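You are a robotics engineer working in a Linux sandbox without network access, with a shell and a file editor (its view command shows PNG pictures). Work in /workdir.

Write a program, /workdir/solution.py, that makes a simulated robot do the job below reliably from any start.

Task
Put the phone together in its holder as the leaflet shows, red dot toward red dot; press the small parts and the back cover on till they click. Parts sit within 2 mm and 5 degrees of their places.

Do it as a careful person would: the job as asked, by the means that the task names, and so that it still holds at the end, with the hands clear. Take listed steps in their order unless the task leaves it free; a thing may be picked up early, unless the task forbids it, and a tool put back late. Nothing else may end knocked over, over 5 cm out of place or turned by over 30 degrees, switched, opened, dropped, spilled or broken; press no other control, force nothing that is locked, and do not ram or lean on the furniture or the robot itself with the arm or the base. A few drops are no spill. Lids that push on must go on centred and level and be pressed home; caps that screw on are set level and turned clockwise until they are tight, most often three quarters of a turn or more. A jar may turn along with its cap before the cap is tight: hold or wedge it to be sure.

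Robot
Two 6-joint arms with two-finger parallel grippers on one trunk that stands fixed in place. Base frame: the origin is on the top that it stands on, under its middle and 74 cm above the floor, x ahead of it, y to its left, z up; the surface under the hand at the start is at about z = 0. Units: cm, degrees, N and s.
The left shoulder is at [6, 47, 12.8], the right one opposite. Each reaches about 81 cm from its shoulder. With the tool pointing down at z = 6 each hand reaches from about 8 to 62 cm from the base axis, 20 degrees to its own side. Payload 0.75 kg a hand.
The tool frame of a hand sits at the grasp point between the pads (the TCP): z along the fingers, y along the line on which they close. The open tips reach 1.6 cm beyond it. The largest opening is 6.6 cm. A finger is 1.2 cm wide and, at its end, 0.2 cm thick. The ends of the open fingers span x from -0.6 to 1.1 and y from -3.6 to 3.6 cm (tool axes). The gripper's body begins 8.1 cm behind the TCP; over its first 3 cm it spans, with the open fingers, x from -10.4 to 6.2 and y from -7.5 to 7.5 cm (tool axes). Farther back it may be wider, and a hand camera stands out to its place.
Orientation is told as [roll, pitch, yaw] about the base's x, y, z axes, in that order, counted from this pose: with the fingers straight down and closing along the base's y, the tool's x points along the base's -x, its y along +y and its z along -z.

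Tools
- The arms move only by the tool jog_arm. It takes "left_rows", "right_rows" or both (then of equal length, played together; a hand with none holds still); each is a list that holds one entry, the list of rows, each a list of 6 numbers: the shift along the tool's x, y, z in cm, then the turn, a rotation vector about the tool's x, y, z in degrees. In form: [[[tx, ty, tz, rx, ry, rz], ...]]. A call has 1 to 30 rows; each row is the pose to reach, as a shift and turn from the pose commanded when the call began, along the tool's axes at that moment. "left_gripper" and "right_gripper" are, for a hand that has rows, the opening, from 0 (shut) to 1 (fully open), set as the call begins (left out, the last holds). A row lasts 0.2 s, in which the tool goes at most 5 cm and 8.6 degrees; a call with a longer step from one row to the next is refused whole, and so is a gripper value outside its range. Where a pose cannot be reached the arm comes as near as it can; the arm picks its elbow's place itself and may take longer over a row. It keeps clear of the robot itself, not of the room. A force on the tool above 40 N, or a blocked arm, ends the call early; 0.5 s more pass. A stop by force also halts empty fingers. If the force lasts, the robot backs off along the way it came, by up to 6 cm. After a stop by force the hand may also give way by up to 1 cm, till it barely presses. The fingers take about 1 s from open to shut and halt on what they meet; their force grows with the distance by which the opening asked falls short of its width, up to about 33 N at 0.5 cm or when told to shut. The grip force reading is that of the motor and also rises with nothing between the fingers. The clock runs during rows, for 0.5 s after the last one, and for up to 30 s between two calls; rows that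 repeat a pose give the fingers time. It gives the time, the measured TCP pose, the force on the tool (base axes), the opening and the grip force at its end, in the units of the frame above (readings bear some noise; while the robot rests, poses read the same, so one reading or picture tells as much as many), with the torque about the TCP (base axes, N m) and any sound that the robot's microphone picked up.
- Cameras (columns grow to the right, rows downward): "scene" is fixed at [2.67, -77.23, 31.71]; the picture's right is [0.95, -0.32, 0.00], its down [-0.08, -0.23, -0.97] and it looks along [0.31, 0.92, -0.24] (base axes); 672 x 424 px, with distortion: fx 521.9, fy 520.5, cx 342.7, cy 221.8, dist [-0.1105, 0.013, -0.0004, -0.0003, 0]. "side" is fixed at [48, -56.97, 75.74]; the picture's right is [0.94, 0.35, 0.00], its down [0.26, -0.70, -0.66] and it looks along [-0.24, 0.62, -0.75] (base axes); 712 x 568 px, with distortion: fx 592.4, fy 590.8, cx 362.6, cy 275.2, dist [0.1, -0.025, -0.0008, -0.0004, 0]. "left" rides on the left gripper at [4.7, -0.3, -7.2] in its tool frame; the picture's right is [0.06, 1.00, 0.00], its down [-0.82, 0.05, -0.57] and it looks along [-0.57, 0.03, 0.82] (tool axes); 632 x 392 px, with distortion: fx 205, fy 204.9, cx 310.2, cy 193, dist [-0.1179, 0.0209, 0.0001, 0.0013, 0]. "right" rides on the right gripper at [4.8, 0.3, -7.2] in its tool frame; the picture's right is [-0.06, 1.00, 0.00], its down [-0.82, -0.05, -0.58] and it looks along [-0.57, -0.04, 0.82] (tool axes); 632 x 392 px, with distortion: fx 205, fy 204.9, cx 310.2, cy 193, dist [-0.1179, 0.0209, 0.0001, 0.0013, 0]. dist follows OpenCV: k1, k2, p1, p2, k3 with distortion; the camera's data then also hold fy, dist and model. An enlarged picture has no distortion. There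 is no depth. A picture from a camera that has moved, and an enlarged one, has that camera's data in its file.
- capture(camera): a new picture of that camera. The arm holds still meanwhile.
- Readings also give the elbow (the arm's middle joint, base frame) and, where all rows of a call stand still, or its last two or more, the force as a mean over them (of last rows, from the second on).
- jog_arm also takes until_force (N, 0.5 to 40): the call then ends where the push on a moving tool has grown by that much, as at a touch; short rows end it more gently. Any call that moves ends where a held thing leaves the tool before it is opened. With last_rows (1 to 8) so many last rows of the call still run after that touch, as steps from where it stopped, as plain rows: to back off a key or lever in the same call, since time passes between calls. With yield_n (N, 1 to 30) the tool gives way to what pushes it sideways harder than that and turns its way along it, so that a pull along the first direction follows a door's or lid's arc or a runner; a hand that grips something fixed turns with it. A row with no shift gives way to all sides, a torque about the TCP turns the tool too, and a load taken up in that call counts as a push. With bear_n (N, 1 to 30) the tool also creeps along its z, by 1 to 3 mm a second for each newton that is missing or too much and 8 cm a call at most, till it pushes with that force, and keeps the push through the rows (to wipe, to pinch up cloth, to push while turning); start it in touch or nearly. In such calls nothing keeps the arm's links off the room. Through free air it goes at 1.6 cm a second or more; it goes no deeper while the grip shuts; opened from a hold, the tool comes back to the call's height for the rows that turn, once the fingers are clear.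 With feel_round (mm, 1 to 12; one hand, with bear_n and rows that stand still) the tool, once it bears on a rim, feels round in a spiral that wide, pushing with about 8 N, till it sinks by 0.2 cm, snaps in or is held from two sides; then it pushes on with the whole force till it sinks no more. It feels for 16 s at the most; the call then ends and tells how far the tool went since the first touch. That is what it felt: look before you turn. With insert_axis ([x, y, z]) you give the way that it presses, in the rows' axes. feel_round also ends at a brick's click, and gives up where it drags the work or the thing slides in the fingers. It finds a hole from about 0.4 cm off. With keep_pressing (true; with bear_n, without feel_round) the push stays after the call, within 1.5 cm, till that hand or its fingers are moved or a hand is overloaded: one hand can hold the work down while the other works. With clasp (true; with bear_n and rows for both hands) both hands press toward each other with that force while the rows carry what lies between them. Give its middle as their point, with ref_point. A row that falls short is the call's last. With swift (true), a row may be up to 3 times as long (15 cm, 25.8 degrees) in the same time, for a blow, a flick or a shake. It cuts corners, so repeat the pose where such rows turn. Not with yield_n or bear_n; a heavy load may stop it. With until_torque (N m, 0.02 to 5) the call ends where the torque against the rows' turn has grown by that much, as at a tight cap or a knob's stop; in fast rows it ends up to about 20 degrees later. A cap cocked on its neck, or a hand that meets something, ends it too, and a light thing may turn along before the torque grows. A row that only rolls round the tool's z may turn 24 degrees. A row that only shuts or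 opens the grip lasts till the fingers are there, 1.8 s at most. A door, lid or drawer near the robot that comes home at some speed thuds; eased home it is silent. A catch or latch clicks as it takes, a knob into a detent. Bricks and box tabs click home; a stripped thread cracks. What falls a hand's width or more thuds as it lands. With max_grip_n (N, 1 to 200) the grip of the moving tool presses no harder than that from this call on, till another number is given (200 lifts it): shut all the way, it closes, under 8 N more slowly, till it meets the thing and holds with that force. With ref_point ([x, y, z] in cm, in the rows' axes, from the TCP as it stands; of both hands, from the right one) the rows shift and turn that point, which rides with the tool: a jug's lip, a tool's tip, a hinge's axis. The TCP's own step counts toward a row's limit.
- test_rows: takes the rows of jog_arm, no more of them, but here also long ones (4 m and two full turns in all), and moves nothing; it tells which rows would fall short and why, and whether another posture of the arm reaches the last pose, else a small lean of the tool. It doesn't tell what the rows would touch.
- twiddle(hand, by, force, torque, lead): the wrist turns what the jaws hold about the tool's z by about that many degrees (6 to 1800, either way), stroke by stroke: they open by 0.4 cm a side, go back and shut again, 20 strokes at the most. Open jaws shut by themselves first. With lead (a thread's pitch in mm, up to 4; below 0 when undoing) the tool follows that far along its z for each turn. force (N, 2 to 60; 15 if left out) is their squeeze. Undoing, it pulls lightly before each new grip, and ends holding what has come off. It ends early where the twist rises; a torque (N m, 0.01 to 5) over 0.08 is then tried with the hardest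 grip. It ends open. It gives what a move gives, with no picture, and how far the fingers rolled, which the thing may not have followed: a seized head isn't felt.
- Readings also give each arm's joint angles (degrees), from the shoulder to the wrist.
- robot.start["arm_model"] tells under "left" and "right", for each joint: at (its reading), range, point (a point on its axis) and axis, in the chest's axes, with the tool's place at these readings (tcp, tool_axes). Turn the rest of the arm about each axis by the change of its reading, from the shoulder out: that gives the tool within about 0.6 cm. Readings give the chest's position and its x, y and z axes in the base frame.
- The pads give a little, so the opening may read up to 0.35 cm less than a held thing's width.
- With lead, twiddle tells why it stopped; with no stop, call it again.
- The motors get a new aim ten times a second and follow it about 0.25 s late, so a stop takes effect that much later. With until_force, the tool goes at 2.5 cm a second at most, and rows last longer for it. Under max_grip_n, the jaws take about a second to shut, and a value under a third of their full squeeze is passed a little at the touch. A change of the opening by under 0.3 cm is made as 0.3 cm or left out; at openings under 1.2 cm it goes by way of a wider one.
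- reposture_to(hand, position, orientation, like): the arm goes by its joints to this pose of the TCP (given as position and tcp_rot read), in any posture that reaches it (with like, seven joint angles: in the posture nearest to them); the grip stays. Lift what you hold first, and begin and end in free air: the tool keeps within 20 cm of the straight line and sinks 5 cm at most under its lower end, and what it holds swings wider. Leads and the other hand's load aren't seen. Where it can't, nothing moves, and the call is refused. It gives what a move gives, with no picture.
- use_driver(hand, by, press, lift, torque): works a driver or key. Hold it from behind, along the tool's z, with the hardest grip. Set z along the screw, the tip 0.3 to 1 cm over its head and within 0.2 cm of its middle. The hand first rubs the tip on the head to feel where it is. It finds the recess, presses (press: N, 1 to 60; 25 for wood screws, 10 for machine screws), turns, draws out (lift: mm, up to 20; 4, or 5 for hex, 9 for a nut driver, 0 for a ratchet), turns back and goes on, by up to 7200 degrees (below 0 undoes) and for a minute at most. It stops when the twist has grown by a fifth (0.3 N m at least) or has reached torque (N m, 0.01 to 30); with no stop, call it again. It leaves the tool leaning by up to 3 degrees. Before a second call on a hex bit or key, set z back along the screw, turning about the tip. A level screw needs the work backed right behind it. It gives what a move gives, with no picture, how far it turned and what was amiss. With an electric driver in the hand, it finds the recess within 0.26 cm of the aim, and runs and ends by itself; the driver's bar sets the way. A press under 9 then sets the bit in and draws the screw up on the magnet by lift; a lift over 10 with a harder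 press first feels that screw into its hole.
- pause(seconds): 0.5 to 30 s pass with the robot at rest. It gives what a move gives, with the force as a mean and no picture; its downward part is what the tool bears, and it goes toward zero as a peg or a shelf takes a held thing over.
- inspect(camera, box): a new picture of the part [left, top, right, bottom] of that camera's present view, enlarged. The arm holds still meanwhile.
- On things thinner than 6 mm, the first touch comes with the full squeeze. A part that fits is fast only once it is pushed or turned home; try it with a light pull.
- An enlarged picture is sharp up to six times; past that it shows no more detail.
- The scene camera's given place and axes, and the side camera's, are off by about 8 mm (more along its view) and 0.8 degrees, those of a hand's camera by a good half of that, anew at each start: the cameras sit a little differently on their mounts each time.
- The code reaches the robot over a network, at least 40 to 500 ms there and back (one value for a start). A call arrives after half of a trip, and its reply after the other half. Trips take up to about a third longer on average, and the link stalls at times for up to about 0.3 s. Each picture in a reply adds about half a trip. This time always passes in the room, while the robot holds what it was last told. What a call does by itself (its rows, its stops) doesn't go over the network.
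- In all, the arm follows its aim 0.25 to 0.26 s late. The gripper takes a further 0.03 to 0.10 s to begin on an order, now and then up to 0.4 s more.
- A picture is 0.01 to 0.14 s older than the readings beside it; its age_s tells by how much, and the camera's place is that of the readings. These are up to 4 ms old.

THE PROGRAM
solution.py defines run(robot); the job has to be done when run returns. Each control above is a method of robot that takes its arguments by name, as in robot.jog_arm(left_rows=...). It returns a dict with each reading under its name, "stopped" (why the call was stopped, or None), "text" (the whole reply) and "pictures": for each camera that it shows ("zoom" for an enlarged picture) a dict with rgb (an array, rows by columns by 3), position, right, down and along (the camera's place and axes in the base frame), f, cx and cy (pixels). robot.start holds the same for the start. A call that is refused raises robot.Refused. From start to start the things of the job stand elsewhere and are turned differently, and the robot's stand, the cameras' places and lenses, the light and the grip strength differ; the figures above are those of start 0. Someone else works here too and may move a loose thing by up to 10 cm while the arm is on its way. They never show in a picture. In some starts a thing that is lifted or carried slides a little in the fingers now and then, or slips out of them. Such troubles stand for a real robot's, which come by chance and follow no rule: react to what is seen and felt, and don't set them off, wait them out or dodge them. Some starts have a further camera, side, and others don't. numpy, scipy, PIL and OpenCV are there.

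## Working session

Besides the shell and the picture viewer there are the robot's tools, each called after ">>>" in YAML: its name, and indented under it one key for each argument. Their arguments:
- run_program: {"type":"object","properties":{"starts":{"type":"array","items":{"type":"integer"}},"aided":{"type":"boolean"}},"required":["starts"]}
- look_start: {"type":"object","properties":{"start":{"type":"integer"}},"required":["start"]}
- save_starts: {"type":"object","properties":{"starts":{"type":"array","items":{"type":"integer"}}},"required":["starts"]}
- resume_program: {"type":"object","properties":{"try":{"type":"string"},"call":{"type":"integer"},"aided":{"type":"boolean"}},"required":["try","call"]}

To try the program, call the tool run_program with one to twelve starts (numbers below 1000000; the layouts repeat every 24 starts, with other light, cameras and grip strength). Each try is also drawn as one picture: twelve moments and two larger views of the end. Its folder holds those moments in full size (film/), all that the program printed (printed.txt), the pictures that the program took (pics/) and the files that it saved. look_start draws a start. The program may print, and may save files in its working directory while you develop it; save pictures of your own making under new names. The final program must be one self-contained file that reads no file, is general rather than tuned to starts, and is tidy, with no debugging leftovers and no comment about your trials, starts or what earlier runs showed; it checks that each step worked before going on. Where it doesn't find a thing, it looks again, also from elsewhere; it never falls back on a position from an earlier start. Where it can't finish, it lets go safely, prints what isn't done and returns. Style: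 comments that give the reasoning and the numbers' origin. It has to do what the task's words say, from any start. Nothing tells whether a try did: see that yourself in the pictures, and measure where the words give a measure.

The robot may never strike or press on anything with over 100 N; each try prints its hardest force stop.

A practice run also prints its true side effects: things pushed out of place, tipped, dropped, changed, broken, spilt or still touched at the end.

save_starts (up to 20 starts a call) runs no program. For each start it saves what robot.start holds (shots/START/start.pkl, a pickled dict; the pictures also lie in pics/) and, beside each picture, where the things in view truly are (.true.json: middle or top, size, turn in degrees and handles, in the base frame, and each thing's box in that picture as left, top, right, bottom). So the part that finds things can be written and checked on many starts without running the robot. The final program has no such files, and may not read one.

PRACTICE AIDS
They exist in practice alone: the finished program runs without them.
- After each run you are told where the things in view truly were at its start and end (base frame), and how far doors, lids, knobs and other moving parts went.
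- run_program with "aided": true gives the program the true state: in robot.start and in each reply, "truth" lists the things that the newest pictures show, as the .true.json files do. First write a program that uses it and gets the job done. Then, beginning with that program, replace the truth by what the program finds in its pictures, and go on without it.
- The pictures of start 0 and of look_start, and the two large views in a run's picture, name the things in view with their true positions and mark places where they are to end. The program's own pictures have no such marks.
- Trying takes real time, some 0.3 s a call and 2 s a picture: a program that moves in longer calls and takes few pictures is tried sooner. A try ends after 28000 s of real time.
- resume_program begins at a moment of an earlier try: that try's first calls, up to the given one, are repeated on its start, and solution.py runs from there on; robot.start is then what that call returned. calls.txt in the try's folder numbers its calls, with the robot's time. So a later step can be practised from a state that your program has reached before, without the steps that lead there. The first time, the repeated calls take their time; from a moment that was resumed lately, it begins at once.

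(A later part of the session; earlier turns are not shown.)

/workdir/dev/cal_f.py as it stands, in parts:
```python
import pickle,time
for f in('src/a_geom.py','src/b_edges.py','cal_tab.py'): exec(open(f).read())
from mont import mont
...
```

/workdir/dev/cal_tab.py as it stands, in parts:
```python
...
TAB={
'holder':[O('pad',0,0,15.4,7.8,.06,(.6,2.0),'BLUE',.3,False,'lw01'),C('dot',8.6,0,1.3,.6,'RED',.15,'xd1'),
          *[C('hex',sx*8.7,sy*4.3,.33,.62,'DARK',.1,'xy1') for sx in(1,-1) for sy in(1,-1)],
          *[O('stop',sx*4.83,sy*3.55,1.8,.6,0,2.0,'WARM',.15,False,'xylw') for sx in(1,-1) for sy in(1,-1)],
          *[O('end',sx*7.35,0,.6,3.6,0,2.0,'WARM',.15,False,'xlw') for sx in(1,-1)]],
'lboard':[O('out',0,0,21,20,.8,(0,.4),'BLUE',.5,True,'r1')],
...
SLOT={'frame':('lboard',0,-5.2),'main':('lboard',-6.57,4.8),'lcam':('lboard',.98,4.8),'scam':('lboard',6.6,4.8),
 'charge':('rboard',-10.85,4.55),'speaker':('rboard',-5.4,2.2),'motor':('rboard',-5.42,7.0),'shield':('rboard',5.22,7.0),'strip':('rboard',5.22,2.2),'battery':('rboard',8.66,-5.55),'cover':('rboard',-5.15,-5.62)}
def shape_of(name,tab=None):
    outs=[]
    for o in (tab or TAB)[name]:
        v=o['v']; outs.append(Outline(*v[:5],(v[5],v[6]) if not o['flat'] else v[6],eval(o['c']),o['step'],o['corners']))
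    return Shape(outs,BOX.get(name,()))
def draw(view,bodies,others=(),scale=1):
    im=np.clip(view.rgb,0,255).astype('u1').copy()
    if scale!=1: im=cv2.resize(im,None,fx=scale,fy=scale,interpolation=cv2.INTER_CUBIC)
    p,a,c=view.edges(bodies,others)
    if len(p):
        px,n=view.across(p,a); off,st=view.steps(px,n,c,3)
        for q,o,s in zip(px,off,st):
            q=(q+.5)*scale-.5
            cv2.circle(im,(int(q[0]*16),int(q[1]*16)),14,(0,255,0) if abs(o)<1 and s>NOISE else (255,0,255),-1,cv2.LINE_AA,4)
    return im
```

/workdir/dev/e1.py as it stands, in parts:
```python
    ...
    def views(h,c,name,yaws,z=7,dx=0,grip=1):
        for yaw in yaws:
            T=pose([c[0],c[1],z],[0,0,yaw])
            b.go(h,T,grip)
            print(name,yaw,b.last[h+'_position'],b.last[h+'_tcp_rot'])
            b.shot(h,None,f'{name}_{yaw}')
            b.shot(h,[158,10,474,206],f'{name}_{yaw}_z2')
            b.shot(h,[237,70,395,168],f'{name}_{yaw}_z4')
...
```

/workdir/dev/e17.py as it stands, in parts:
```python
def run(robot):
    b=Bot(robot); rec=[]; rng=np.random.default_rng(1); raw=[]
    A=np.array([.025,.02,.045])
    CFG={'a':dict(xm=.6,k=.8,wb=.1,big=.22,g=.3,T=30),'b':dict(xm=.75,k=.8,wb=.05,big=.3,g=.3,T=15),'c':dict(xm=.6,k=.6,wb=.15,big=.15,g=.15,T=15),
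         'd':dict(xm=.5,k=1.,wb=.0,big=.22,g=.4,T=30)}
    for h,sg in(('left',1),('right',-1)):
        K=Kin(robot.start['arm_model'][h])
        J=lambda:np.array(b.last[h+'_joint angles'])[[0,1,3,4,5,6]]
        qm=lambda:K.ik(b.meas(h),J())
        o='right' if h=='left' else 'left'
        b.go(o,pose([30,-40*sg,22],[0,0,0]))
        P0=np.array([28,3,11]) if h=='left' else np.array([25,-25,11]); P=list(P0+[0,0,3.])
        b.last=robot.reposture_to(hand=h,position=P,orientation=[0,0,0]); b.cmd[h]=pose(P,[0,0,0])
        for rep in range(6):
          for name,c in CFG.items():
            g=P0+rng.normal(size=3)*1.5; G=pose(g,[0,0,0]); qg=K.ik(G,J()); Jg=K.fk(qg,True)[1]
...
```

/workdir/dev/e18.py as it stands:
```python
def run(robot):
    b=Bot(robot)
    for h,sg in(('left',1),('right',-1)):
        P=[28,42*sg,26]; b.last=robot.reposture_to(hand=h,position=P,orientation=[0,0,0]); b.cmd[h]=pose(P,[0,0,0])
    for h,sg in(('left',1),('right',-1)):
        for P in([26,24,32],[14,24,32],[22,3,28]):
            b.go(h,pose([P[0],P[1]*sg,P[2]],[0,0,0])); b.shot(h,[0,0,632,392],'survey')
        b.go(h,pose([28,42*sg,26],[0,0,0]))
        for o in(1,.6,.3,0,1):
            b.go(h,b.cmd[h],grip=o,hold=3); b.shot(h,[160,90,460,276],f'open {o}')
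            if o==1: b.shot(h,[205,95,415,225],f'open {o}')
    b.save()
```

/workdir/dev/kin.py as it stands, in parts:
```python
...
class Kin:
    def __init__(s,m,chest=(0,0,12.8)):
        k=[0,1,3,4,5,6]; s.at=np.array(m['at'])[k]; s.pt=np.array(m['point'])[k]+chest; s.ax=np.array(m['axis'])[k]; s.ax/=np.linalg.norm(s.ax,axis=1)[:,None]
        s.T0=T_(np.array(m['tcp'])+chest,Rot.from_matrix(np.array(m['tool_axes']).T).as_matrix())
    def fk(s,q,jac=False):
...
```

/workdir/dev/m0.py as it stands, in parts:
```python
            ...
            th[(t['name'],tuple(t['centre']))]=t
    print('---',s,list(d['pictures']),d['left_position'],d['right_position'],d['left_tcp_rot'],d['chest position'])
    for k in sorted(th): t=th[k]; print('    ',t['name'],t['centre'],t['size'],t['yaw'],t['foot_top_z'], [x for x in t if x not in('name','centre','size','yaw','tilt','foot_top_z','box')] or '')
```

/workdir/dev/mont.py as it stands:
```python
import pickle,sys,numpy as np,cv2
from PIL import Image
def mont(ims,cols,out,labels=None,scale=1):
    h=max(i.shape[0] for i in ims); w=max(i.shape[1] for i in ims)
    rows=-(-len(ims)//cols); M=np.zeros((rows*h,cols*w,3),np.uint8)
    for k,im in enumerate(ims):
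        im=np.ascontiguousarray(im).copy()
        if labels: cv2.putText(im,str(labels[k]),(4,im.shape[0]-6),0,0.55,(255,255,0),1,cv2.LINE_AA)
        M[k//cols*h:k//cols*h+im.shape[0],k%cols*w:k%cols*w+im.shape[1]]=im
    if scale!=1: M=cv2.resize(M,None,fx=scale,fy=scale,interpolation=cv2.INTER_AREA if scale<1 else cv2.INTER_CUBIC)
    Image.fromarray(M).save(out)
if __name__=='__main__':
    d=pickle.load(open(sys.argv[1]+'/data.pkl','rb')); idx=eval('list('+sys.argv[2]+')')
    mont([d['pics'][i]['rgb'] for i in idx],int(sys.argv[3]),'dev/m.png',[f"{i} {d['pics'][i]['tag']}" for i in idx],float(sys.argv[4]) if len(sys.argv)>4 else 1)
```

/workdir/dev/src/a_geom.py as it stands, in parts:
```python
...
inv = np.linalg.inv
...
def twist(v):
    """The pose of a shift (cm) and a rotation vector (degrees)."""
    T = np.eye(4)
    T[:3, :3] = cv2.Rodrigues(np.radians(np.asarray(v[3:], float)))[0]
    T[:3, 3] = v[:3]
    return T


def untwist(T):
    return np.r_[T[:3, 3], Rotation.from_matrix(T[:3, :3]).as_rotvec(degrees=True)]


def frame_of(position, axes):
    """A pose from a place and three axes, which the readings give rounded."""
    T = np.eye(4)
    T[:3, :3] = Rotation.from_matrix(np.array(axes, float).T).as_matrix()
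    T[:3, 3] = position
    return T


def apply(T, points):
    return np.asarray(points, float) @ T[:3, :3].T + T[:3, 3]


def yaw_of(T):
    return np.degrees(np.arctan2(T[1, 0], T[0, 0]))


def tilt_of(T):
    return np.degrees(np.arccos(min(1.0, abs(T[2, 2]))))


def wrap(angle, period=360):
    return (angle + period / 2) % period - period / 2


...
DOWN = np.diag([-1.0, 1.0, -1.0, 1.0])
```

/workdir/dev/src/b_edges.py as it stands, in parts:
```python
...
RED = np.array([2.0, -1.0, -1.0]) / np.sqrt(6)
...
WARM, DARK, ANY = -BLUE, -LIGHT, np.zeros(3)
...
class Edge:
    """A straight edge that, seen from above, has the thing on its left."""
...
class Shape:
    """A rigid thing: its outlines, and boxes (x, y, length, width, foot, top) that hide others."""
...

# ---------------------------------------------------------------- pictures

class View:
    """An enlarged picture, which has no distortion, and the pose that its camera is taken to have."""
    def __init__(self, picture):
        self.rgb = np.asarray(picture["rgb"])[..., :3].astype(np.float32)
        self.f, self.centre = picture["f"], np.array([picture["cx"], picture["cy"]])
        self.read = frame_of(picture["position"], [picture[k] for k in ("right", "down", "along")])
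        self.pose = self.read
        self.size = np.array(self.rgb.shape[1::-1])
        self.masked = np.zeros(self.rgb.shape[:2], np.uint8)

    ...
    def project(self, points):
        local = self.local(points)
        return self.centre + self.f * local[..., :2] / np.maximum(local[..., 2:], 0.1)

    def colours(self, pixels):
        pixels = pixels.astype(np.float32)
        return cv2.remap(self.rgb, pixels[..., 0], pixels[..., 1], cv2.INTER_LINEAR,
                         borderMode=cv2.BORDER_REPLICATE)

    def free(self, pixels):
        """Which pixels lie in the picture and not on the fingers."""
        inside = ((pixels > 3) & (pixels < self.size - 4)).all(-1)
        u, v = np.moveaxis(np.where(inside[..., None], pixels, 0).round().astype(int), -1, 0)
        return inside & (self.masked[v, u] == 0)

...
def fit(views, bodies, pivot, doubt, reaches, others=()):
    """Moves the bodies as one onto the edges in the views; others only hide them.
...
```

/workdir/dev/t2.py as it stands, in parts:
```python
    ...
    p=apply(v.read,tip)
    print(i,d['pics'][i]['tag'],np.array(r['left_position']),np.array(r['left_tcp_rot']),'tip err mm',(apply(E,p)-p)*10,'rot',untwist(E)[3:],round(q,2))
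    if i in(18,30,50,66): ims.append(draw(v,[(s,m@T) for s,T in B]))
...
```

```bash
cd /workdir/dev; cat > src/c_arm.py <<'E'


# ---------------------------------------------------------------- the arms

# The hand frame sits midway between the fingertips' ends, z up and y along the closing line. The
# tips reach 1.6 cm beyond the TCP and span the tool's x from -0.6 to 1.1 cm.
TIPS = DOWN @ pose(x=-0.25, z=-1.6)
FULL_OPENING = 6.6


def finger(side, opening, length):
    """The silhouette of a fingertip as the hand camera sees it, in the hand frame.

    It runs down the outer edge on the camera's side, round the 1.0 x 0.16 cm end and up the far
    inner edge. The slopes were measured in pictures at several openings.
    """
    corners = np.array([[-0.5 - 0.201 * length, 0.157 + 0.456 * length, length],
                        [-0.5, 0.157, 0], [-0.5, 0, 0], [0.5, 0, 0],
                        [0.5 + 0.346 * length, 0.096 * length, length]])
    return (corners + [0, opening / 2 - 0.009, 0]) * [1, side, 1]


def fingers(opening):
    edges = []
    for side in (1, -1):
        corners = finger(side, opening, 2.0)[::side]
        edges += [Edge(a, b, DARK, 0.08) for a, b in zip(corners, corners[1:])]
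    return Shape(edges)


class Chain:
    """An arm's six joints, from the model that the robot gives."""

    JOINTS = [0, 1, 3, 4, 5, 6]  # the third of the seven is fixed

    def __init__(self, model, chest):
        self.at = np.array(model["at"])[self.JOINTS]
        self.points = apply(chest, model["point"])[self.JOINTS]
        axes = np.array(model["axis"])[self.JOINTS] @ chest[:3, :3].T
        self.axes = axes / np.linalg.norm(axes, axis=1, keepdims=True)
        self.hand = chest @ frame_of(model["tcp"], model["tool_axes"]) @ TIPS

    def forward(self, joints):
        """The hand's pose, and how it shifts (cm) and turns (degrees) per degree of each joint."""
        T, axes, points = np.eye(4), [], []
        for axis, point, angle in zip(self.axes, self.points, joints - self.at):
            axes.append(T[:3, :3] @ axis)
            points.append(apply(T, point))
            T = T @ pose(*point) @ twist([0, 0, 0, *axis * angle]) @ pose(*-point)
        T = T @ self.hand
        return T, np.c_[np.radians(np.cross(axes, T[:3, 3] - points)), axes].T

    def solve(self, goal, joints):
        for _ in range(30):
            T, slopes = self.forward(joints)
            miss = np.r_[goal[:3, 3] - T[:3, 3], untwist(goal @ inv(T))[3:]]
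            step = np.linalg.lstsq(slopes, miss, rcond=1e-4)[0]
            joints = joints + step * min(1, 20 / (np.abs(step).max() + 1e-9))
            if np.abs(miss).max() < 1e-4:
                break
        return joints


class Link:
    """The robot's controls; it keeps the newest readings and all that the microphone heard."""

    def __init__(self, robot):
        self.robot, self.reading, self.clicks = robot, robot.start, 0

    def call(self, control, **arguments):
        reply = getattr(self.robot, control)(**arguments)
        if "left_position" in reply:
            self.reading = reply
        self.clicks += "click" in reply["text"]
        return reply


class Arm:
    """An arm with its hand camera. Goals are true poses of the hand frame in the world.

    The readings come from the motors and are off by millimetres and degrees. Each look at known
    things measures that error (shift and turn), which then holds near that pose.
    """

    def __init__(self, link, side):
        start = link.robot.start
        self.link, self.side, self.sign = link, side, 1 if side == "left" else -1
        chest = frame_of(start["chest position"], start["chest axes"])
        self.chain = Chain(start["arm_model"][side], chest)
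        self.lens = start["pictures"][side]
        camera = frame_of(self.lens["position"], [self.lens[k] for k in ("right", "down", "along")])
        self.given_mount = self.mount = inv(self.read) @ camera
        self.shift, self.turn = np.zeros(3), np.eye(4)
        self.command = self.read

    # ---- readings

    def reading(self, name):
        return self.link.reading[f"{self.side}_{name}"]

    @property
    def read(self):
        T = pose(*self.reading("position"))
        T[:3, :3] = Rotation.from_euler("xyz", self.reading("tcp_rot"), degrees=True).as_matrix()
        return T @ DOWN @ TIPS

    @property
    def pose(self):
        return self.to_true(self.read)

    @property
    def joints(self):
        """The joint angles, refined by the pose, which is given with more digits."""
        return self.chain.solve(self.read, np.array(self.reading("joint angles"))[Chain.JOINTS])

    def to_true(self, read):
        return pose(*self.shift) @ read @ self.turn

    def to_read(self, true):
        return pose(*-self.shift) @ true @ inv(self.turn)

    def correct(self, views, move):
        """Takes in that the things in these views appear moved by move, and so the hand by its
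        inverse."""
        read = views[-1].read @ inv(self.given_mount)
        true = inv(move) @ self.to_true(read)
        self.shift = true[:3, 3] - read[:3, 3]
        self.turn = inv(read) @ pose(*-self.shift) @ true
        for view in views:
            view.pose = inv(move) @ view.pose

    # ---- pictures

    def picture(self, points=None):
        """A picture enlarged to hold these points of the world, or the whole one."""
        height, width = self.lens["rgb"].shape[:2]
        box = [0, 0, width, height]
        if points is not None:
            local = apply(inv(self.pose @ self.mount), points)
            flat = local[:, :2] / np.maximum(local[:, 2:], 0.5 * np.hypot(*local[:, :2].T)[:, None])
            k1, k2 = self.lens["dist"][:2]
            r2 = (flat ** 2).sum(1, keepdims=True)
            pixels = flat * (1 + k1 * r2 + k2 * r2 ** 2) * self.lens["f"]
            pixels += [self.lens["cx"], self.lens["cy"]]
            # Below the fingertips, at two thirds of the height, the camera sees only the room.
            pixels = np.clip(pixels, 0, [width, 0.66 * height])
            low, high = pixels.min(0), pixels.max(0)
            half = np.clip(max((high - low) / [width, height]), 1 / 6, 1) * np.array([width, height]) / 2
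            middle = np.clip((low + high) / 2, half, [width, height] - half)
            box = [int(round(v)) for v in (*middle - half, *middle + half)]
        view = View(self.link.call("inspect", camera=self.side, box=box)["pictures"]["zoom"])
        hand = self.to_true(view.read @ inv(self.given_mount))
        view.pose = hand @ self.mount
        for side in (1, -1):
            # From 1.2 cm above its tip, a finger and the gripper fill the picture out to its side.
            corners = np.vstack([finger(side, self.reading("opening"), 1.2)[:-1],
                                 finger(side, self.reading("opening"), 8.0)[-1]])
            corners = np.vstack([corners, corners[[-1, 0]] + [0, 40 * side, 0]])
            outline = view.project(apply(hand, corners)).round().astype(np.int32)
            cv2.fillPoly(view.masked, [outline], 1)
        view.masked = cv2.dilate(view.masked, np.ones((7, 7), np.uint8))
        return view

    def calibrate(self):
        """Finds the camera's true place on the hand from the fingertips in its pictures."""
        for opening, reaches in ((None, (30, 20, 12, 6, 3)), (FULL_OPENING, (12, 6, 3, 2, 2))):
            self.grip(FULL_OPENING)
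            tips = [finger(side, FULL_OPENING, 1.0) for side in (1, -1)]
            view = self.picture(apply(self.pose, np.vstack(tips)) if opening else None)
            view.masked[:] = 0
            view.pose = self.mount
            # The mount is off by up to 1 cm along the camera's view, 0.5 cm across and 0.5 degrees.
            move, share = fit([view], [(fingers(self.reading("opening")), np.eye(4))], self.mount,
                              [0.5, 0.5, 1.0, 0.4, 0.4, 0.4], reaches)
            self.mount = inv(move) @ self.mount
        return share > 0.8

    # ---- moves

    def play(self, commands, opening=None, **options):
        """Sends poses of the hand, as the readings count them, as rows."""
        back = inv(self.command @ inv(TIPS))
        options[f"{self.side}_rows"] = [[untwist(back @ T @ inv(TIPS)).tolist() for T in commands]]
        if opening is not None:
            options[f"{self.side}_gripper"] = float(np.clip(opening / FULL_OPENING, 0, 1))
        self.command = commands[-1]
        return self.link.call("jog_arm", **options)["stopped"]

    def grip(self, opening, **options):
        return self.play([self.command] * 3, opening, **options)

    def reposture(self, goal):
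        """Goes to a pose by the joints, which also makes the command known exactly."""
        tcp = self.to_read(goal) @ inv(TIPS) @ DOWN
        self.link.call("reposture_to", hand=self.side, position=tcp[:3, 3].tolist(),
                       orientation=Rotation.from_matrix(tcp[:3, :3]).as_euler("xyz", True).tolist())
        self.command = self.to_read(goal)

    def unwound(self, T):
        """The yaw as the wrist reaches it: its 350 degrees are centred 50 degrees inward."""
        return wrap(yaw_of(T) + 50 * self.sign) - 50 * self.sign

    def glide(self, command, step, opening=None):
        """Takes the command along a straight line, step cm and 7 degrees a row at most."""
        start, turn = self.command, self.unwound(command) - self.unwound(self.command)
        run = command[:3, 3] - start[:3, 3]
        lean = untwist(inv(pose(yaw=turn) @ start) @ command)[3:]
        count = int(np.ceil(max(np.linalg.norm(run) / step, (abs(turn) + np.linalg.norm(lean)) / 7, 1)))
        rows = [pose(*start[:3, 3] + s * run, s * turn) @ pose(*-start[:3, 3]) @ start
                @ twist([0, 0, 0, *s * lean]) for s in np.arange(1, count + 1) / count]
        # A row's turn is a rotation vector from the call's start, so a call turns under 180 degrees.
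        for first in range(0, count, 24):
            stopped = self.play(rows[first:first + 24], opening)
            if stopped:
                raise Trouble(f"the {self.side} arm was stopped: {stopped}")

    @staticmethod
    def friction(slopes):
        """For each joint (degrees): the command's lead that just carries the arm's weight, and how
        far the command may then differ either way before the joint slides. Measured in free air;
        the shoulder's share grows with the reach, which is what it lifts the hand per degree."""
        lift = slopes[2, 1]
        return (np.array([0, 1.1 * lift, -0.47, 0, -0.05, 0]),
                np.array([0.33, 0.3 - 0.6 * lift, 0.55, 0.15, 0.15, 0.2]))

    def travel(self, goal, step=3.0, opening=None):
        """A plain move, good to a few millimetres."""
        joints = self.joints
        want = self.chain.solve(self.to_read(goal), joints)
        sag, band = self.friction(self.chain.forward(want)[1])
        lead = sag + 0.85 * band * np.tanh((want - joints) / 0.2)
        self.glide(self.chain.forward(want + lead)[0], step, opening)

    def settle(self, goal, across=0.03, up=0.03, calls=16):
        """Brings the fingertips to goal within across (level) and up (cm), in spite of friction.

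        The three big joints stick and then jump by millimetres, but inside their friction band they
        creep smoothly (degrees a second for each degree of lead, measured). So they creep to the
        right height, while the two light wrist joints take up what is missing sideways.
        """
        creep, wound = np.array([0.025, 0.02, 0.045]), np.zeros(3)
        target = self.to_read(goal)
        for _ in range(calls):
            joints = self.joints
            want = self.chain.solve(target, joints)
            slopes = self.chain.forward(want)[1]
            miss, gap = target[:3, 3] - self.read[:3, 3], want - joints
            if np.hypot(*miss[:2]) < across and abs(miss[2]) < up and np.abs(gap).max() < 0.9:
                return True
            if np.abs(miss).max() > 0.22 or np.abs(gap).max() > 0.9:
                self.travel(goal, 0.4)
                continue
            sag, band = self.friction(slopes)
            big = np.sign(gap[:3]) * np.maximum(np.abs(gap[:3]) - [0.1, np.inf, 0.2], 0)
            share = np.array([0, 1, 0.7])
            big += share * (miss[2] - slopes[2, :3] @ big) / (slopes[2, :3] @ share)
            most = 0.6 * band[:3]
            seconds = np.clip((np.abs(big) / (creep * most))[1:].max(), 1, 6.6)
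            lead = np.clip(big / (creep * seconds), -most, most)
            crept = lead * creep * seconds
            wrist = np.r_[np.linalg.solve(slopes[:2, 3:5], miss[:2] - slopes[:2, :3] @ crept),
                          gap[5] - gap[0] + crept[0]]
            wound += 0.3 * np.clip(wrist, -0.2, 0.2)
            lead = np.r_[lead, 0.8 * wrist + 0.1 * np.tanh(wrist / 0.05) + wound]
            self.play([self.chain.forward(joints + sag + lead)[0]] * max(1, int(5 * (seconds - 0.6))))
        return False


class Trouble(Exception):
    """A step did not work out."""
E
cat > src/d_find.py <<'E'


def likeliest_place(view, length, width, z, side):
    """Where a blue rectangle of this size lies at height z, as (score, level pose), or roughly so.

    The picture is laid flat on a grid; the score is the share of a band inside the rectangle's
    edge that is blue and of a band outside it that is not. side keeps to one half of the table.
    """
    cell = 0.5
    xs, ys = np.arange(-5, 65, cell), np.arange(-60, 60, cell)
    grid = np.stack([*np.meshgrid(xs, ys, indexing="ij"), np.full((len(xs), len(ys)), z)], -1)
    pixels = view.project(grid)
    colour = view.colours(pixels)
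    blue = (colour[..., 2] - colour[..., 0]) > 0.15 * colour.sum(-1) + 2
    flat = (np.where(blue, 1, -1) * view.free(pixels)).astype(np.float32)
    u, v = np.meshgrid(*[np.arange(-40, 41) * cell] * 2, indexing="ij")
    best = (-1, None)
    for yaw in range(-180, 0, 4):
        c, s = np.cos(np.radians(yaw)), np.sin(np.radians(yaw))
        out = np.maximum(np.abs(c * u + s * v) - length / 2, np.abs(c * v - s * u) - width / 2)
        bands = np.float32((out > -2) & (out < 0)) - np.float32((out > 0) & (out < 1.5))
        score = cv2.filter2D(flat, -1, bands, borderType=cv2.BORDER_CONSTANT) / np.abs(bands).sum()
        score[:, side * ys < 0] = -1
        i, j = np.unravel_index(score.argmax(), score.shape)
        if score[i, j] > best[0]:
            best = score[i, j], pose(xs[i], ys[j], 0, yaw)
    return best
E
cat > t3.py <<'E'
import pickle,time,json
for f in('src/a_geom.py','src/b_edges.py','src/c_arm.py','src/d_find.py','cal_tab.py'): exec(open(f).read())
from mont import mont
np.set_printoptions(precision=2,suppress=True,linewidth=200)
S={n:shape_of(n) for n in TAB}; MT=pickle.load(open('mounts.pkl','rb')); ims=[]
class Fake:
    def inspect(s,**k): return dict(text='',pictures=dict(zoom=s.p))
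for s in(0,5,10,15):
    d=pickle.load(open(f'../runs/024_start{s}/data.pkl','rb')); R=Fake(); R.start=pickle.load(open(f'../shots/{s}/start.pkl','rb')); L=Link(R)
    tr=[t for t in json.load(open(f'../shots/{s}/pics/000_side.true.json'))['things'] if 'parts board' in t['name']]; print([(t['centre'],t['yaw']) for t in tr])
    for h,i0,site,size in(('left',0,'lboard',(21,20)),('right',10,'rboard',(27,20))):
        L.reading=R.start; A=Arm(L,h); A.mount=MT[f'{s}{h}']
        for i,site,size,z,side in((0,site,size,.4,A.sign),(2,'holder',(15.4,7.8),2,0)):
            R.p=d['pics'][i0+i]; L.reading=R.p['read']; v=A.picture(); t=time.time()
            sc,T=likeliest_place(v,*size,z,side); t1=time.time()-t
            res=[]
            for flip in((0,90,180,270) if site=='lboard' else(0,180)):
                U=T@pose(yaw=flip); m,q=fit([v],[(S[site],U)],v.pose,[1,1,1,4,4,4],[12,8,5,3]); U=m@U
                B=[(S[site],U)]+[(S[n],U@pose(x,y,1.4)) for n,(b,x,y) in SLOT.items() if b==site]
                m2,q=fit([v],B,v.pose,[1,1,1,4,4,4],[4,3,2]); res.append((q,flip,m2@U,[(a,m2@b) for a,b in B]))
            q,flip,U,B=max(res,key=lambda r:r[0])
            print(s,h,site,round(sc,2),T[:2,3],round(yaw_of(T)),[round(r[0],2) for r in res],U[:3,3],round(yaw_of(U),1),round(tilt_of(U),1),round(t1,2),round(time.time()-t,2))
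            im=draw(v,B); im[v.masked>0]//=2; im[v.masked>0]+=60; ims.append(im[:230])
mont(ims[:4]+ims[12:],2,'m.png')
E
python3 - <<'E'
import re
s=open('cal_tab.py').read()
print(s[s.index('def draw'):][:200])
E
python3 t3.py
```

```text
def draw(view,bodies,others=(),scale=1):
    im=np.clip(view.rgb,0,255).astype('u1').copy()
    if scale!=1: im=cv2.resize(im,None,fx=scale,fy=scale,interpolation=cv2.INTER_CUBIC)
    p,a,c=view.edges
[([30.3, -21.4, 0.7], -84.0), ([33.2, 30.4, 0.7], -79.0)]
0 left lboard 0.71 [30.5 29.5] -76 [np.float64(0.95), np.float64(0.33), np.float64(0.26), np.float64(0.28)] [30.88 29.36 -0.67] -76.7 4.0 0.1 0.21Traceback (most recent call last):
  File "/workdir/dev/t3.py", line 23, in <module>
    im=draw(v,B); im[v.masked>0]//=2; im[v.masked>0]+=60; ims.append(im[:230])
  File "<string>", line 45, in draw
NameError: name 'NOISE' is not defined
```

View /workdir/dev/m.png

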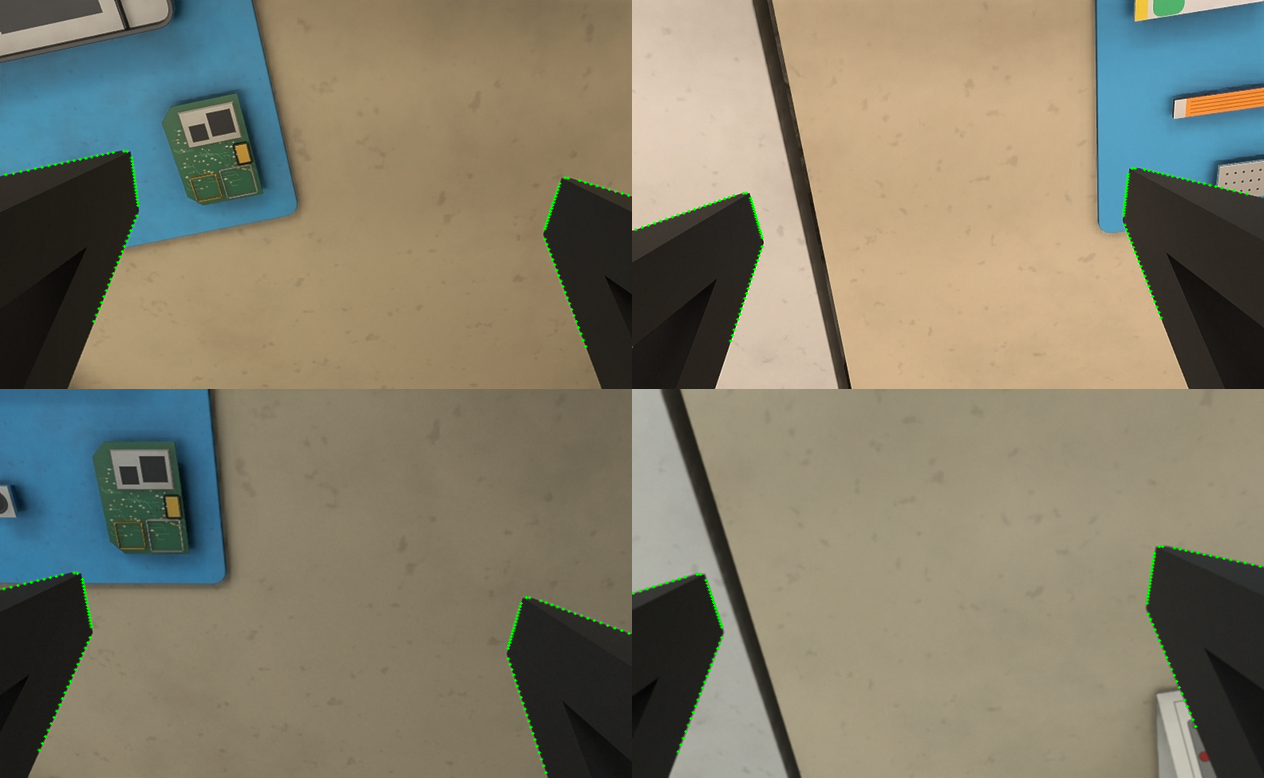

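```bash
cd /workdir/dev; sed -i 's/NOISE/GRAIN/' cal_tab.py; sed -i 's/\[round(r\[0\],2) for r in res\]/np.array([r[0] for r in res])/' t3.py; python3 t3.py
```

```text
[([30.3, -21.4, 0.7], -84.0), ([33.2, 30.4, 0.7], -79.0)]
0 left lboard 0.71 [30.5 29.5] -76 [0.95 0.33 0.26 0.28] [30.88 29.36 -0.67] -76.7 4.0 0.11 0.22
0 left holder 0.77 [27.   8.5] -88 [0.83 0.8 ] [27.11  8.65 -0.31] -87.8 4.7 0.1 0.14
0 right rboard 0.6 [ 29.5 -21. ] -84 [0.86 0.34] [ 29.72 -21.04  -0.07] -85.0 0.9 0.1 0.17
0 right holder 0.58 [28.5  8. ] -92 [0.83 0.78] [28.7   8.52 -0.32] -90.3 1.5 0.1 0.14
[([27.9, 25.7, 0.7], -90.0), ([16.9, -22.5, 0.7], -108.0)]
5 left lboard 0.86 [28.  26.5] -88 [0.95 0.25 0.29 0.25] [28.29 26.48 -0.27] -86.8 0.7 0.1 0.2
5 left holder 0.8 [24.5  4. ] -88 [0.69 0.64] [24.58  4.12 -0.32] -87.1 0.9 0.1 0.15
5 right rboard 0.46 [ 16.5 -20.5] -104 [0.84 0.32] [ 16.22 -20.55   0.26] -105.8 3.4 0.1 0.16
5 right holder 0.84 [22.5  5.5] -88 [0.65 0.64] [22.38  5.46  0.12] -87.4 4.0 0.1 0.14
[([17.4, -22.0, 0.7], -91.0), ([25.3, 31.3, 0.7], -72.0)]
10 left lboard 0.78 [27.5 33. ] -72 [0.94 0.26 0.29 0.26] [27.23 33.02  0.2 ] -70.9 3.5 0.1 0.19
10 left holder 0.77 [25.5  4.5] -88 [0.69 0.65] [25.84  4.12  0.26] -88.9 3.0 0.1 0.14
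10 right rboard 0.5 [ 18.5 -23.5] -92 [0.91 0.35] [ 18.75 -23.52  -0.58] -91.4 3.4 0.1 0.15
10 right holder 0.75 [25.  2.] -88 [0.71 0.68] [25.38  2.56 -0.78] -90.1 3.2 0.09 0.14
[([34.1, 21.4, 0.7], -84.0), ([31.0, -28.6, 0.7], -74.0)]
15 left lboard 0.82 [34.5 22. ] -84 [0.9  0.29 0.24 0.3 ] [34.59 21.75 -0.25] -84.5 0.4 0.1 0.19
15 left holder 0.69 [29.  -1.5] -92 [0.62 0.56] [29.45 -1.33 -0.31] -90.4 1.5 0.09 0.13
15 right rboard 0.69 [ 29.5 -27. ] -72 [0.86 0.38] [ 29.68 -27.28  -0.39] -72.6 2.7 0.09 0.16
15 right holder 0.82 [27.5 -1. ] -88 [0.73 0.67] [27.56 -0.97 -0.02] -88.9 4.1 0.09 0.13
```

View /workdir/dev/m.png

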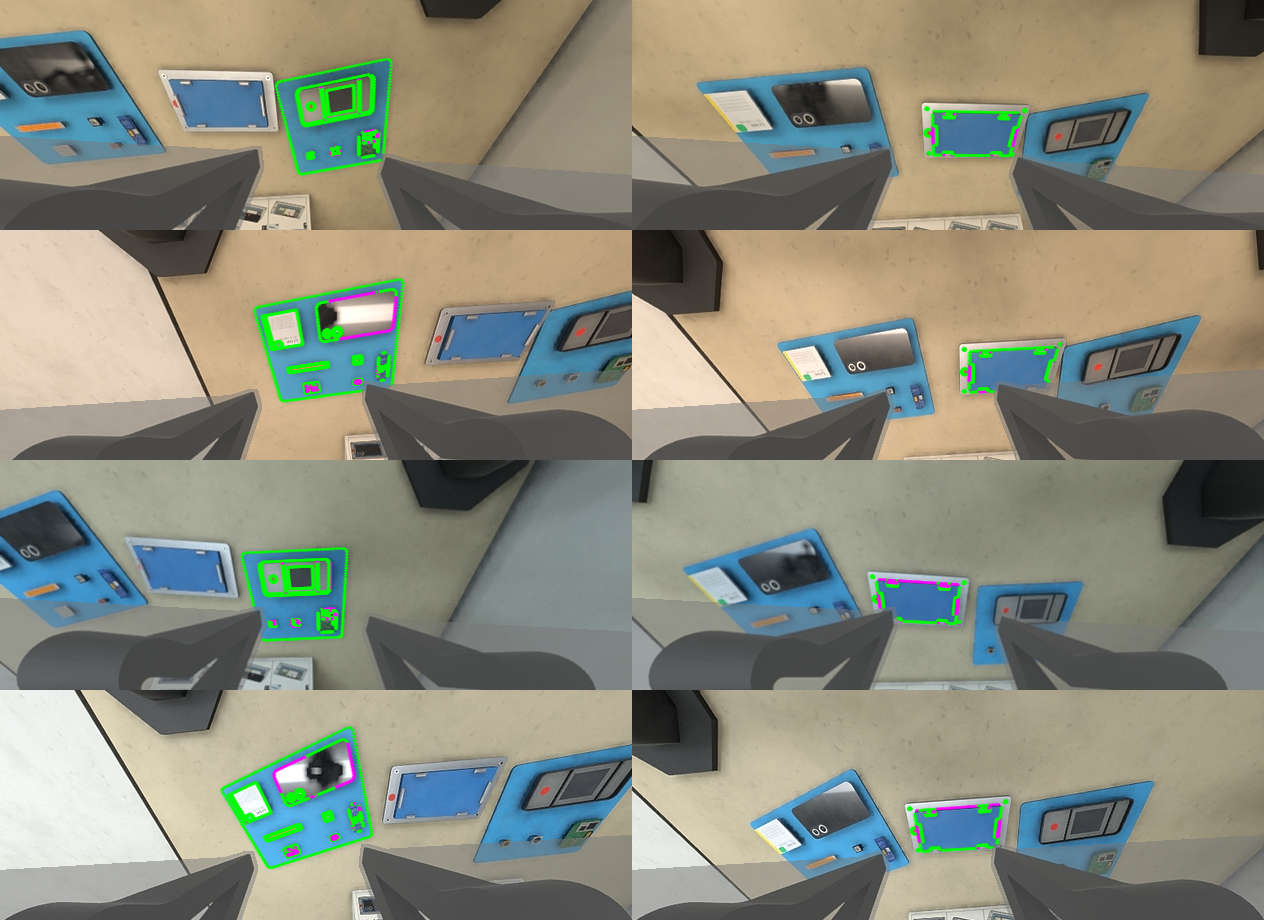

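```bash
cd /workdir/dev; cat > mk2.sh <<'E'
cd /workdir/dev; cat src/a_geom.py src/b_edges.py src/c_arm.py src/d_find.py "$@" > ../solution.py
E
cat > e19.py <<'E'
import pickle
def run(robot):
    L=Link(robot); A={h:Arm(L,h) for h in('left','right')}; S={n:shape_of(n) for n in TAB}; W={}; D=[]
    for a in A.values(): a.reposture(pose(28,42*a.sign,25))
    for a in A.values(): print(a.side,a.calibrate(),untwist(inv(a.given_mount)@a.mount).round(2))
    def group(site,U): return [(S[site],U)]+[(S[n],U@pose(x,y,1.4)) for n,(b,x,y) in SLOT.items() if b==site]
    def survey(a,site,size,z,side):
        v=a.picture(); sc,T=likeliest_place(v,*size,z,side); res=[]
        for flip in((0,90,180,270) if site=='lboard' else(0,180)):
            U=T@pose(yaw=flip); m,q=fit([v],[(S[site],U)],v.pose,[1,1,1,4,4,4],[12,8,5,3]); U=m@U
            m2,q=fit([v],group(site,U),v.pose,[1,1,1,4,4,4],[4,3,2]); U=m2@U
            if site=='holder': q=(v.colours(v.project(apply(U,[[8.7,0,.6]]))[None])@RED).max()
            res.append((q,U))
        q,U=max(res,key=lambda r:r[0])
        if site not in W:
            p=a.pose[:3,3]; ax=np.cross(U[:3,2],[0,0,1]); V=pose(*p)@twist([0,0,0,*np.degrees(ax)])@pose(*-p)@U
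            W[site]=pose(*V[:2,3],0,yaw_of(V))
        a.correct([v],U@inv(W[site])); print(site,W[site][:2,3].round(1),round(yaw_of(W[site]),1),round(q,2),a.shift.round(2),untwist(a.turn)[3:].round(1))
    def look(a,site,tag,zooms=True,reaches=(20,12,8,5,3,2)):
        v=a.picture(); m,q=fit([v],group(site,W[site]),a.pose,[1,1,1,3,3,3],reaches); a.correct([v],m)
        vs=[('wide',v)]; h={'holder':(9.5,5.2),'lboard':(10.5,10),'rboard':(13.5,10)}[site]
        box=lambda T,x,y:apply(T,[[sx*x,sy*y,0] for sx in(1,-1) for sy in(1,-1)])
        todo=[('site',box(W[site],*h))]
        if zooms:
            if site=='holder': todo+=[('end',box(W[site]@pose(s*5.5,0,1.5),4,4.6)) for s in(1,-1)]
            for n,(b,x,y) in SLOT.items():
                if b==site:
                    T=W[site]@pose(x,y,1.4); o=TAB[n][1 if n=='strip' else 0]['v']
                    if v.free(v.project(T[:3,3])): todo.append((n,box(T,o[2]/2+.4,o[3]/2+.4)))
        for n,P in todo: vs.append((n,a.picture(P)))
        D.append(dict(side=a.side,site=site,tag=tag,q=q,W=W[site],mount=a.mount,given=a.given_mount,reading={k:x for k,x in L.reading.items() if k!='text'},cmd=a.command,
            views=[dict(name=n,rgb=u.rgb.astype('u1'),f=u.f,centre=u.centre,read=u.read,pose=u.pose,masked=u.masked) for n,u in vs]))
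        return q
    for h,board,size in(('left','lboard',(21,20)),('right','rboard',(27,20))):
        a=A[h]; sg=a.sign
        a.travel(pose(24,24*sg,30)); survey(a,board,size,.4,sg)
        for yaw in(0,-90*sg,-180*sg,90*sg):
            for off in(-7,7):
                T=pose(*W[board][:2,3],9,yaw)@pose(3,off); T=T@pose(yaw=0); a.travel(T); look(a,board,'cal')
        a.travel(pose(24,3*sg,26)); survey(a,'holder',(15.4,7.8),2,0)
        for yaw in(0,-90*sg,-180*sg,90*sg):
            for off in(-6,6):
                a.travel(pose(*W['holder'][:2,3],9,yaw)@pose(3,off)); look(a,'holder','cal')
        G=pose(*W['holder'][:2,3],4.5,-90*sg)@pose(1.5,0); a.travel(G@pose(z=3)); look(a,'holder','near',False); a.travel(G); look(a,'holder','near',False)
        sh,tu=a.shift.copy(),a.turn.copy()
        for d in([0,0,0],[.2,0,0],[0,0,0],[-.2,0,0],[0,0,0],[0,.2,0],[0,0,0],[0,-.2,0],[0,0,0],[0,0,.2],[0,0,0],[0,0,-.2],[0,0,0],[1,0,0],[0,0,0],[0,1,0],[0,0,0],[0,0,1],[0,0,0]):
            a.shift,a.turn=sh,tu; t=L.reading['time_s']; ok=a.settle(G@pose(*d)); look(a,'holder',f'step {d} {ok} {L.reading["time_s"]-t:.0f}',False,(5,3,2))
        a.travel(G@pose(z=12)); a.travel(pose(28,42*sg,25))
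    pickle.dump(D,open('data.pkl','wb')); print([round(d['q'],2) for d in D])
E
sh mk2.sh cal_tab.py e19.py; python3 -c "import ast;ast.parse(open('../solution.py').read())"
```

```text
(no output)
```

>>> run_program:
  starts: [0]

```text
start 0: the program ran to its end; ended at 1225 s after 781 calls; force stops 0; side effects: none; picture: runs/025_start0/film.png
truly, at the start (base frame, cm): phone frame middle [28.1, 29.3, 1.8], turned -79.0 degrees; main board middle [36.6, 37.7, 1.5], turned -79.0 degrees; charging board middle [33.8, -10.2, 1.6], turned -84.0 degrees; phone battery middle [25.6, -30.5, 1.6], turned -84.0 degrees; large camera middle [38.1, 30.3, 1.6], turned -79.0 degrees; small camera middle [39.1, 24.8, 1.6], turned -79.0 degrees; loudspeaker middle [32.0, -15.8, 1.6], turned -84.0 degrees; vibration motor middle [36.8, -15.3, 1.6], turned -84.0 degrees; board shield middle [37.8, -25.9, 1.4], turned -84.0 degrees; connector strip middle [33.0, -26.3, 1.3], turned -84.0 degrees; back cover middle [24.2, -16.8, 1.5], turned -84.0 degrees; blue parts board middle [30.3, -21.4, 0.7], turned -84.0 degrees; blue parts board middle [33.2, 30.4, 0.7], turned -79.0 degrees; leaflet middle [62.0, 4.0, 13.3], turned -87.0 degrees
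truly, at the end (base frame, cm): phone frame middle [28.1, 29.3, 1.8], turned -79.0 degrees; main board middle [36.6, 37.7, 1.5], turned -79.0 degrees; charging board middle [33.8, -10.2, 1.6], turned -84.0 degrees; phone battery middle [25.6, -30.5, 1.6], turned -84.0 degrees; large camera middle [38.1, 30.3, 1.6], turned -79.0 degrees; small camera middle [39.1, 24.8, 1.6], turned -79.0 degrees; loudspeaker middle [32.0, -15.8, 1.6], turned -84.0 degrees; vibration motor middle [36.8, -15.3, 1.6], turned -84.0 degrees; board shield middle [37.8, -25.9, 1.4], turned -84.0 degrees; connector strip middle [33.0, -26.3, 1.3], turned -84.0 degrees; back cover middle [24.2, -16.8, 1.5], turned -84.0 degrees; blue parts board middle [33.2, 30.4, 0.7], turned -79.0 degrees; blue parts board middle [30.3, -21.4, 0.7], turned -84.0 degrees
left True [-0.35  0.    0.58 -0.6   0.1  -0.2 ]
right True [ 0.33  0.28 -0.48 -0.03 -0.29  0.42]
lboard [32.4 30.9] -76.7 0.94 [-0.  -0.   0.1] [ 2.4 -3.   0. ]
holder [28.6  9.2] -91.2 109.78 [-0.72  0.76 -0.13] [-0.2 -3.5 -2.6]
rboard [ 30.2 -21.2] -85.1 0.88 [-0.  0. -0.] [-0.1 -1.  -0. ]
holder [28.6  9.2] -91.2 103.55 [-0.59  1.53  0.6 ] [-1.8 -0.7 -1.2]
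[np.float64(0.9), np.float64(0.86), np.float64(0.9), np.float64(0.84), np.float64(0.84), np.float64(0.86), np.float64(0.37), np.float64(0.92), np.float64(0.64), np.float64(0.59), np.float64(0.84), np.float64(0.82), np.float64(0.23), np.float64(0.61), np.float64(0.78), np.float64(0.92), np.float64(0.75), np.float64(0.64), np.float64(0.62), np.float64(0.66), np.float64(0.63), np.float64(0.66), np.float64(0.69), np.float64(0.67), np.float64(0.63), np.float64(0.62), np.float64(0.65), np.float64(0.62), np.float64(0.62), np.float64(0.64), np.float64(0.63), np.float64(0.68), np.float64(0.63), np.float64(0.54), np.float64(0.62), np.float64(0.65), np.float64(0.64), np.float64(0.96), np.float64(0.96), np.float64(0.93), np.float64(0.97), np.float64(0.92), np.float64(0.94), np.float64(0.98), np.float64(0.95), np.float64(0.68), np.float64(0.84), np.float64(0.74), np.float64(0.77), np.float64(0.76), np.float64(0.7), np.float64(0.72), np.float64(0.63), np.float64(0.65), np.float64(0.61), np.float64(0.63), np.float64(0.62), np.float64(0.61), np.float64(0.61), np.float64(0.6), np.float64(0.6), np.float64(0.59), np.float64(0.59), np.float64(0.62), np.float64(0.61), np.float64(0.62), np.float64(0.59), np.float64(0.61), np.float64(0.6), np.float64(0.59), np.float64(0.62), np.float64(0.59), np.float64(0.59), np.float64(0.58)]
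```

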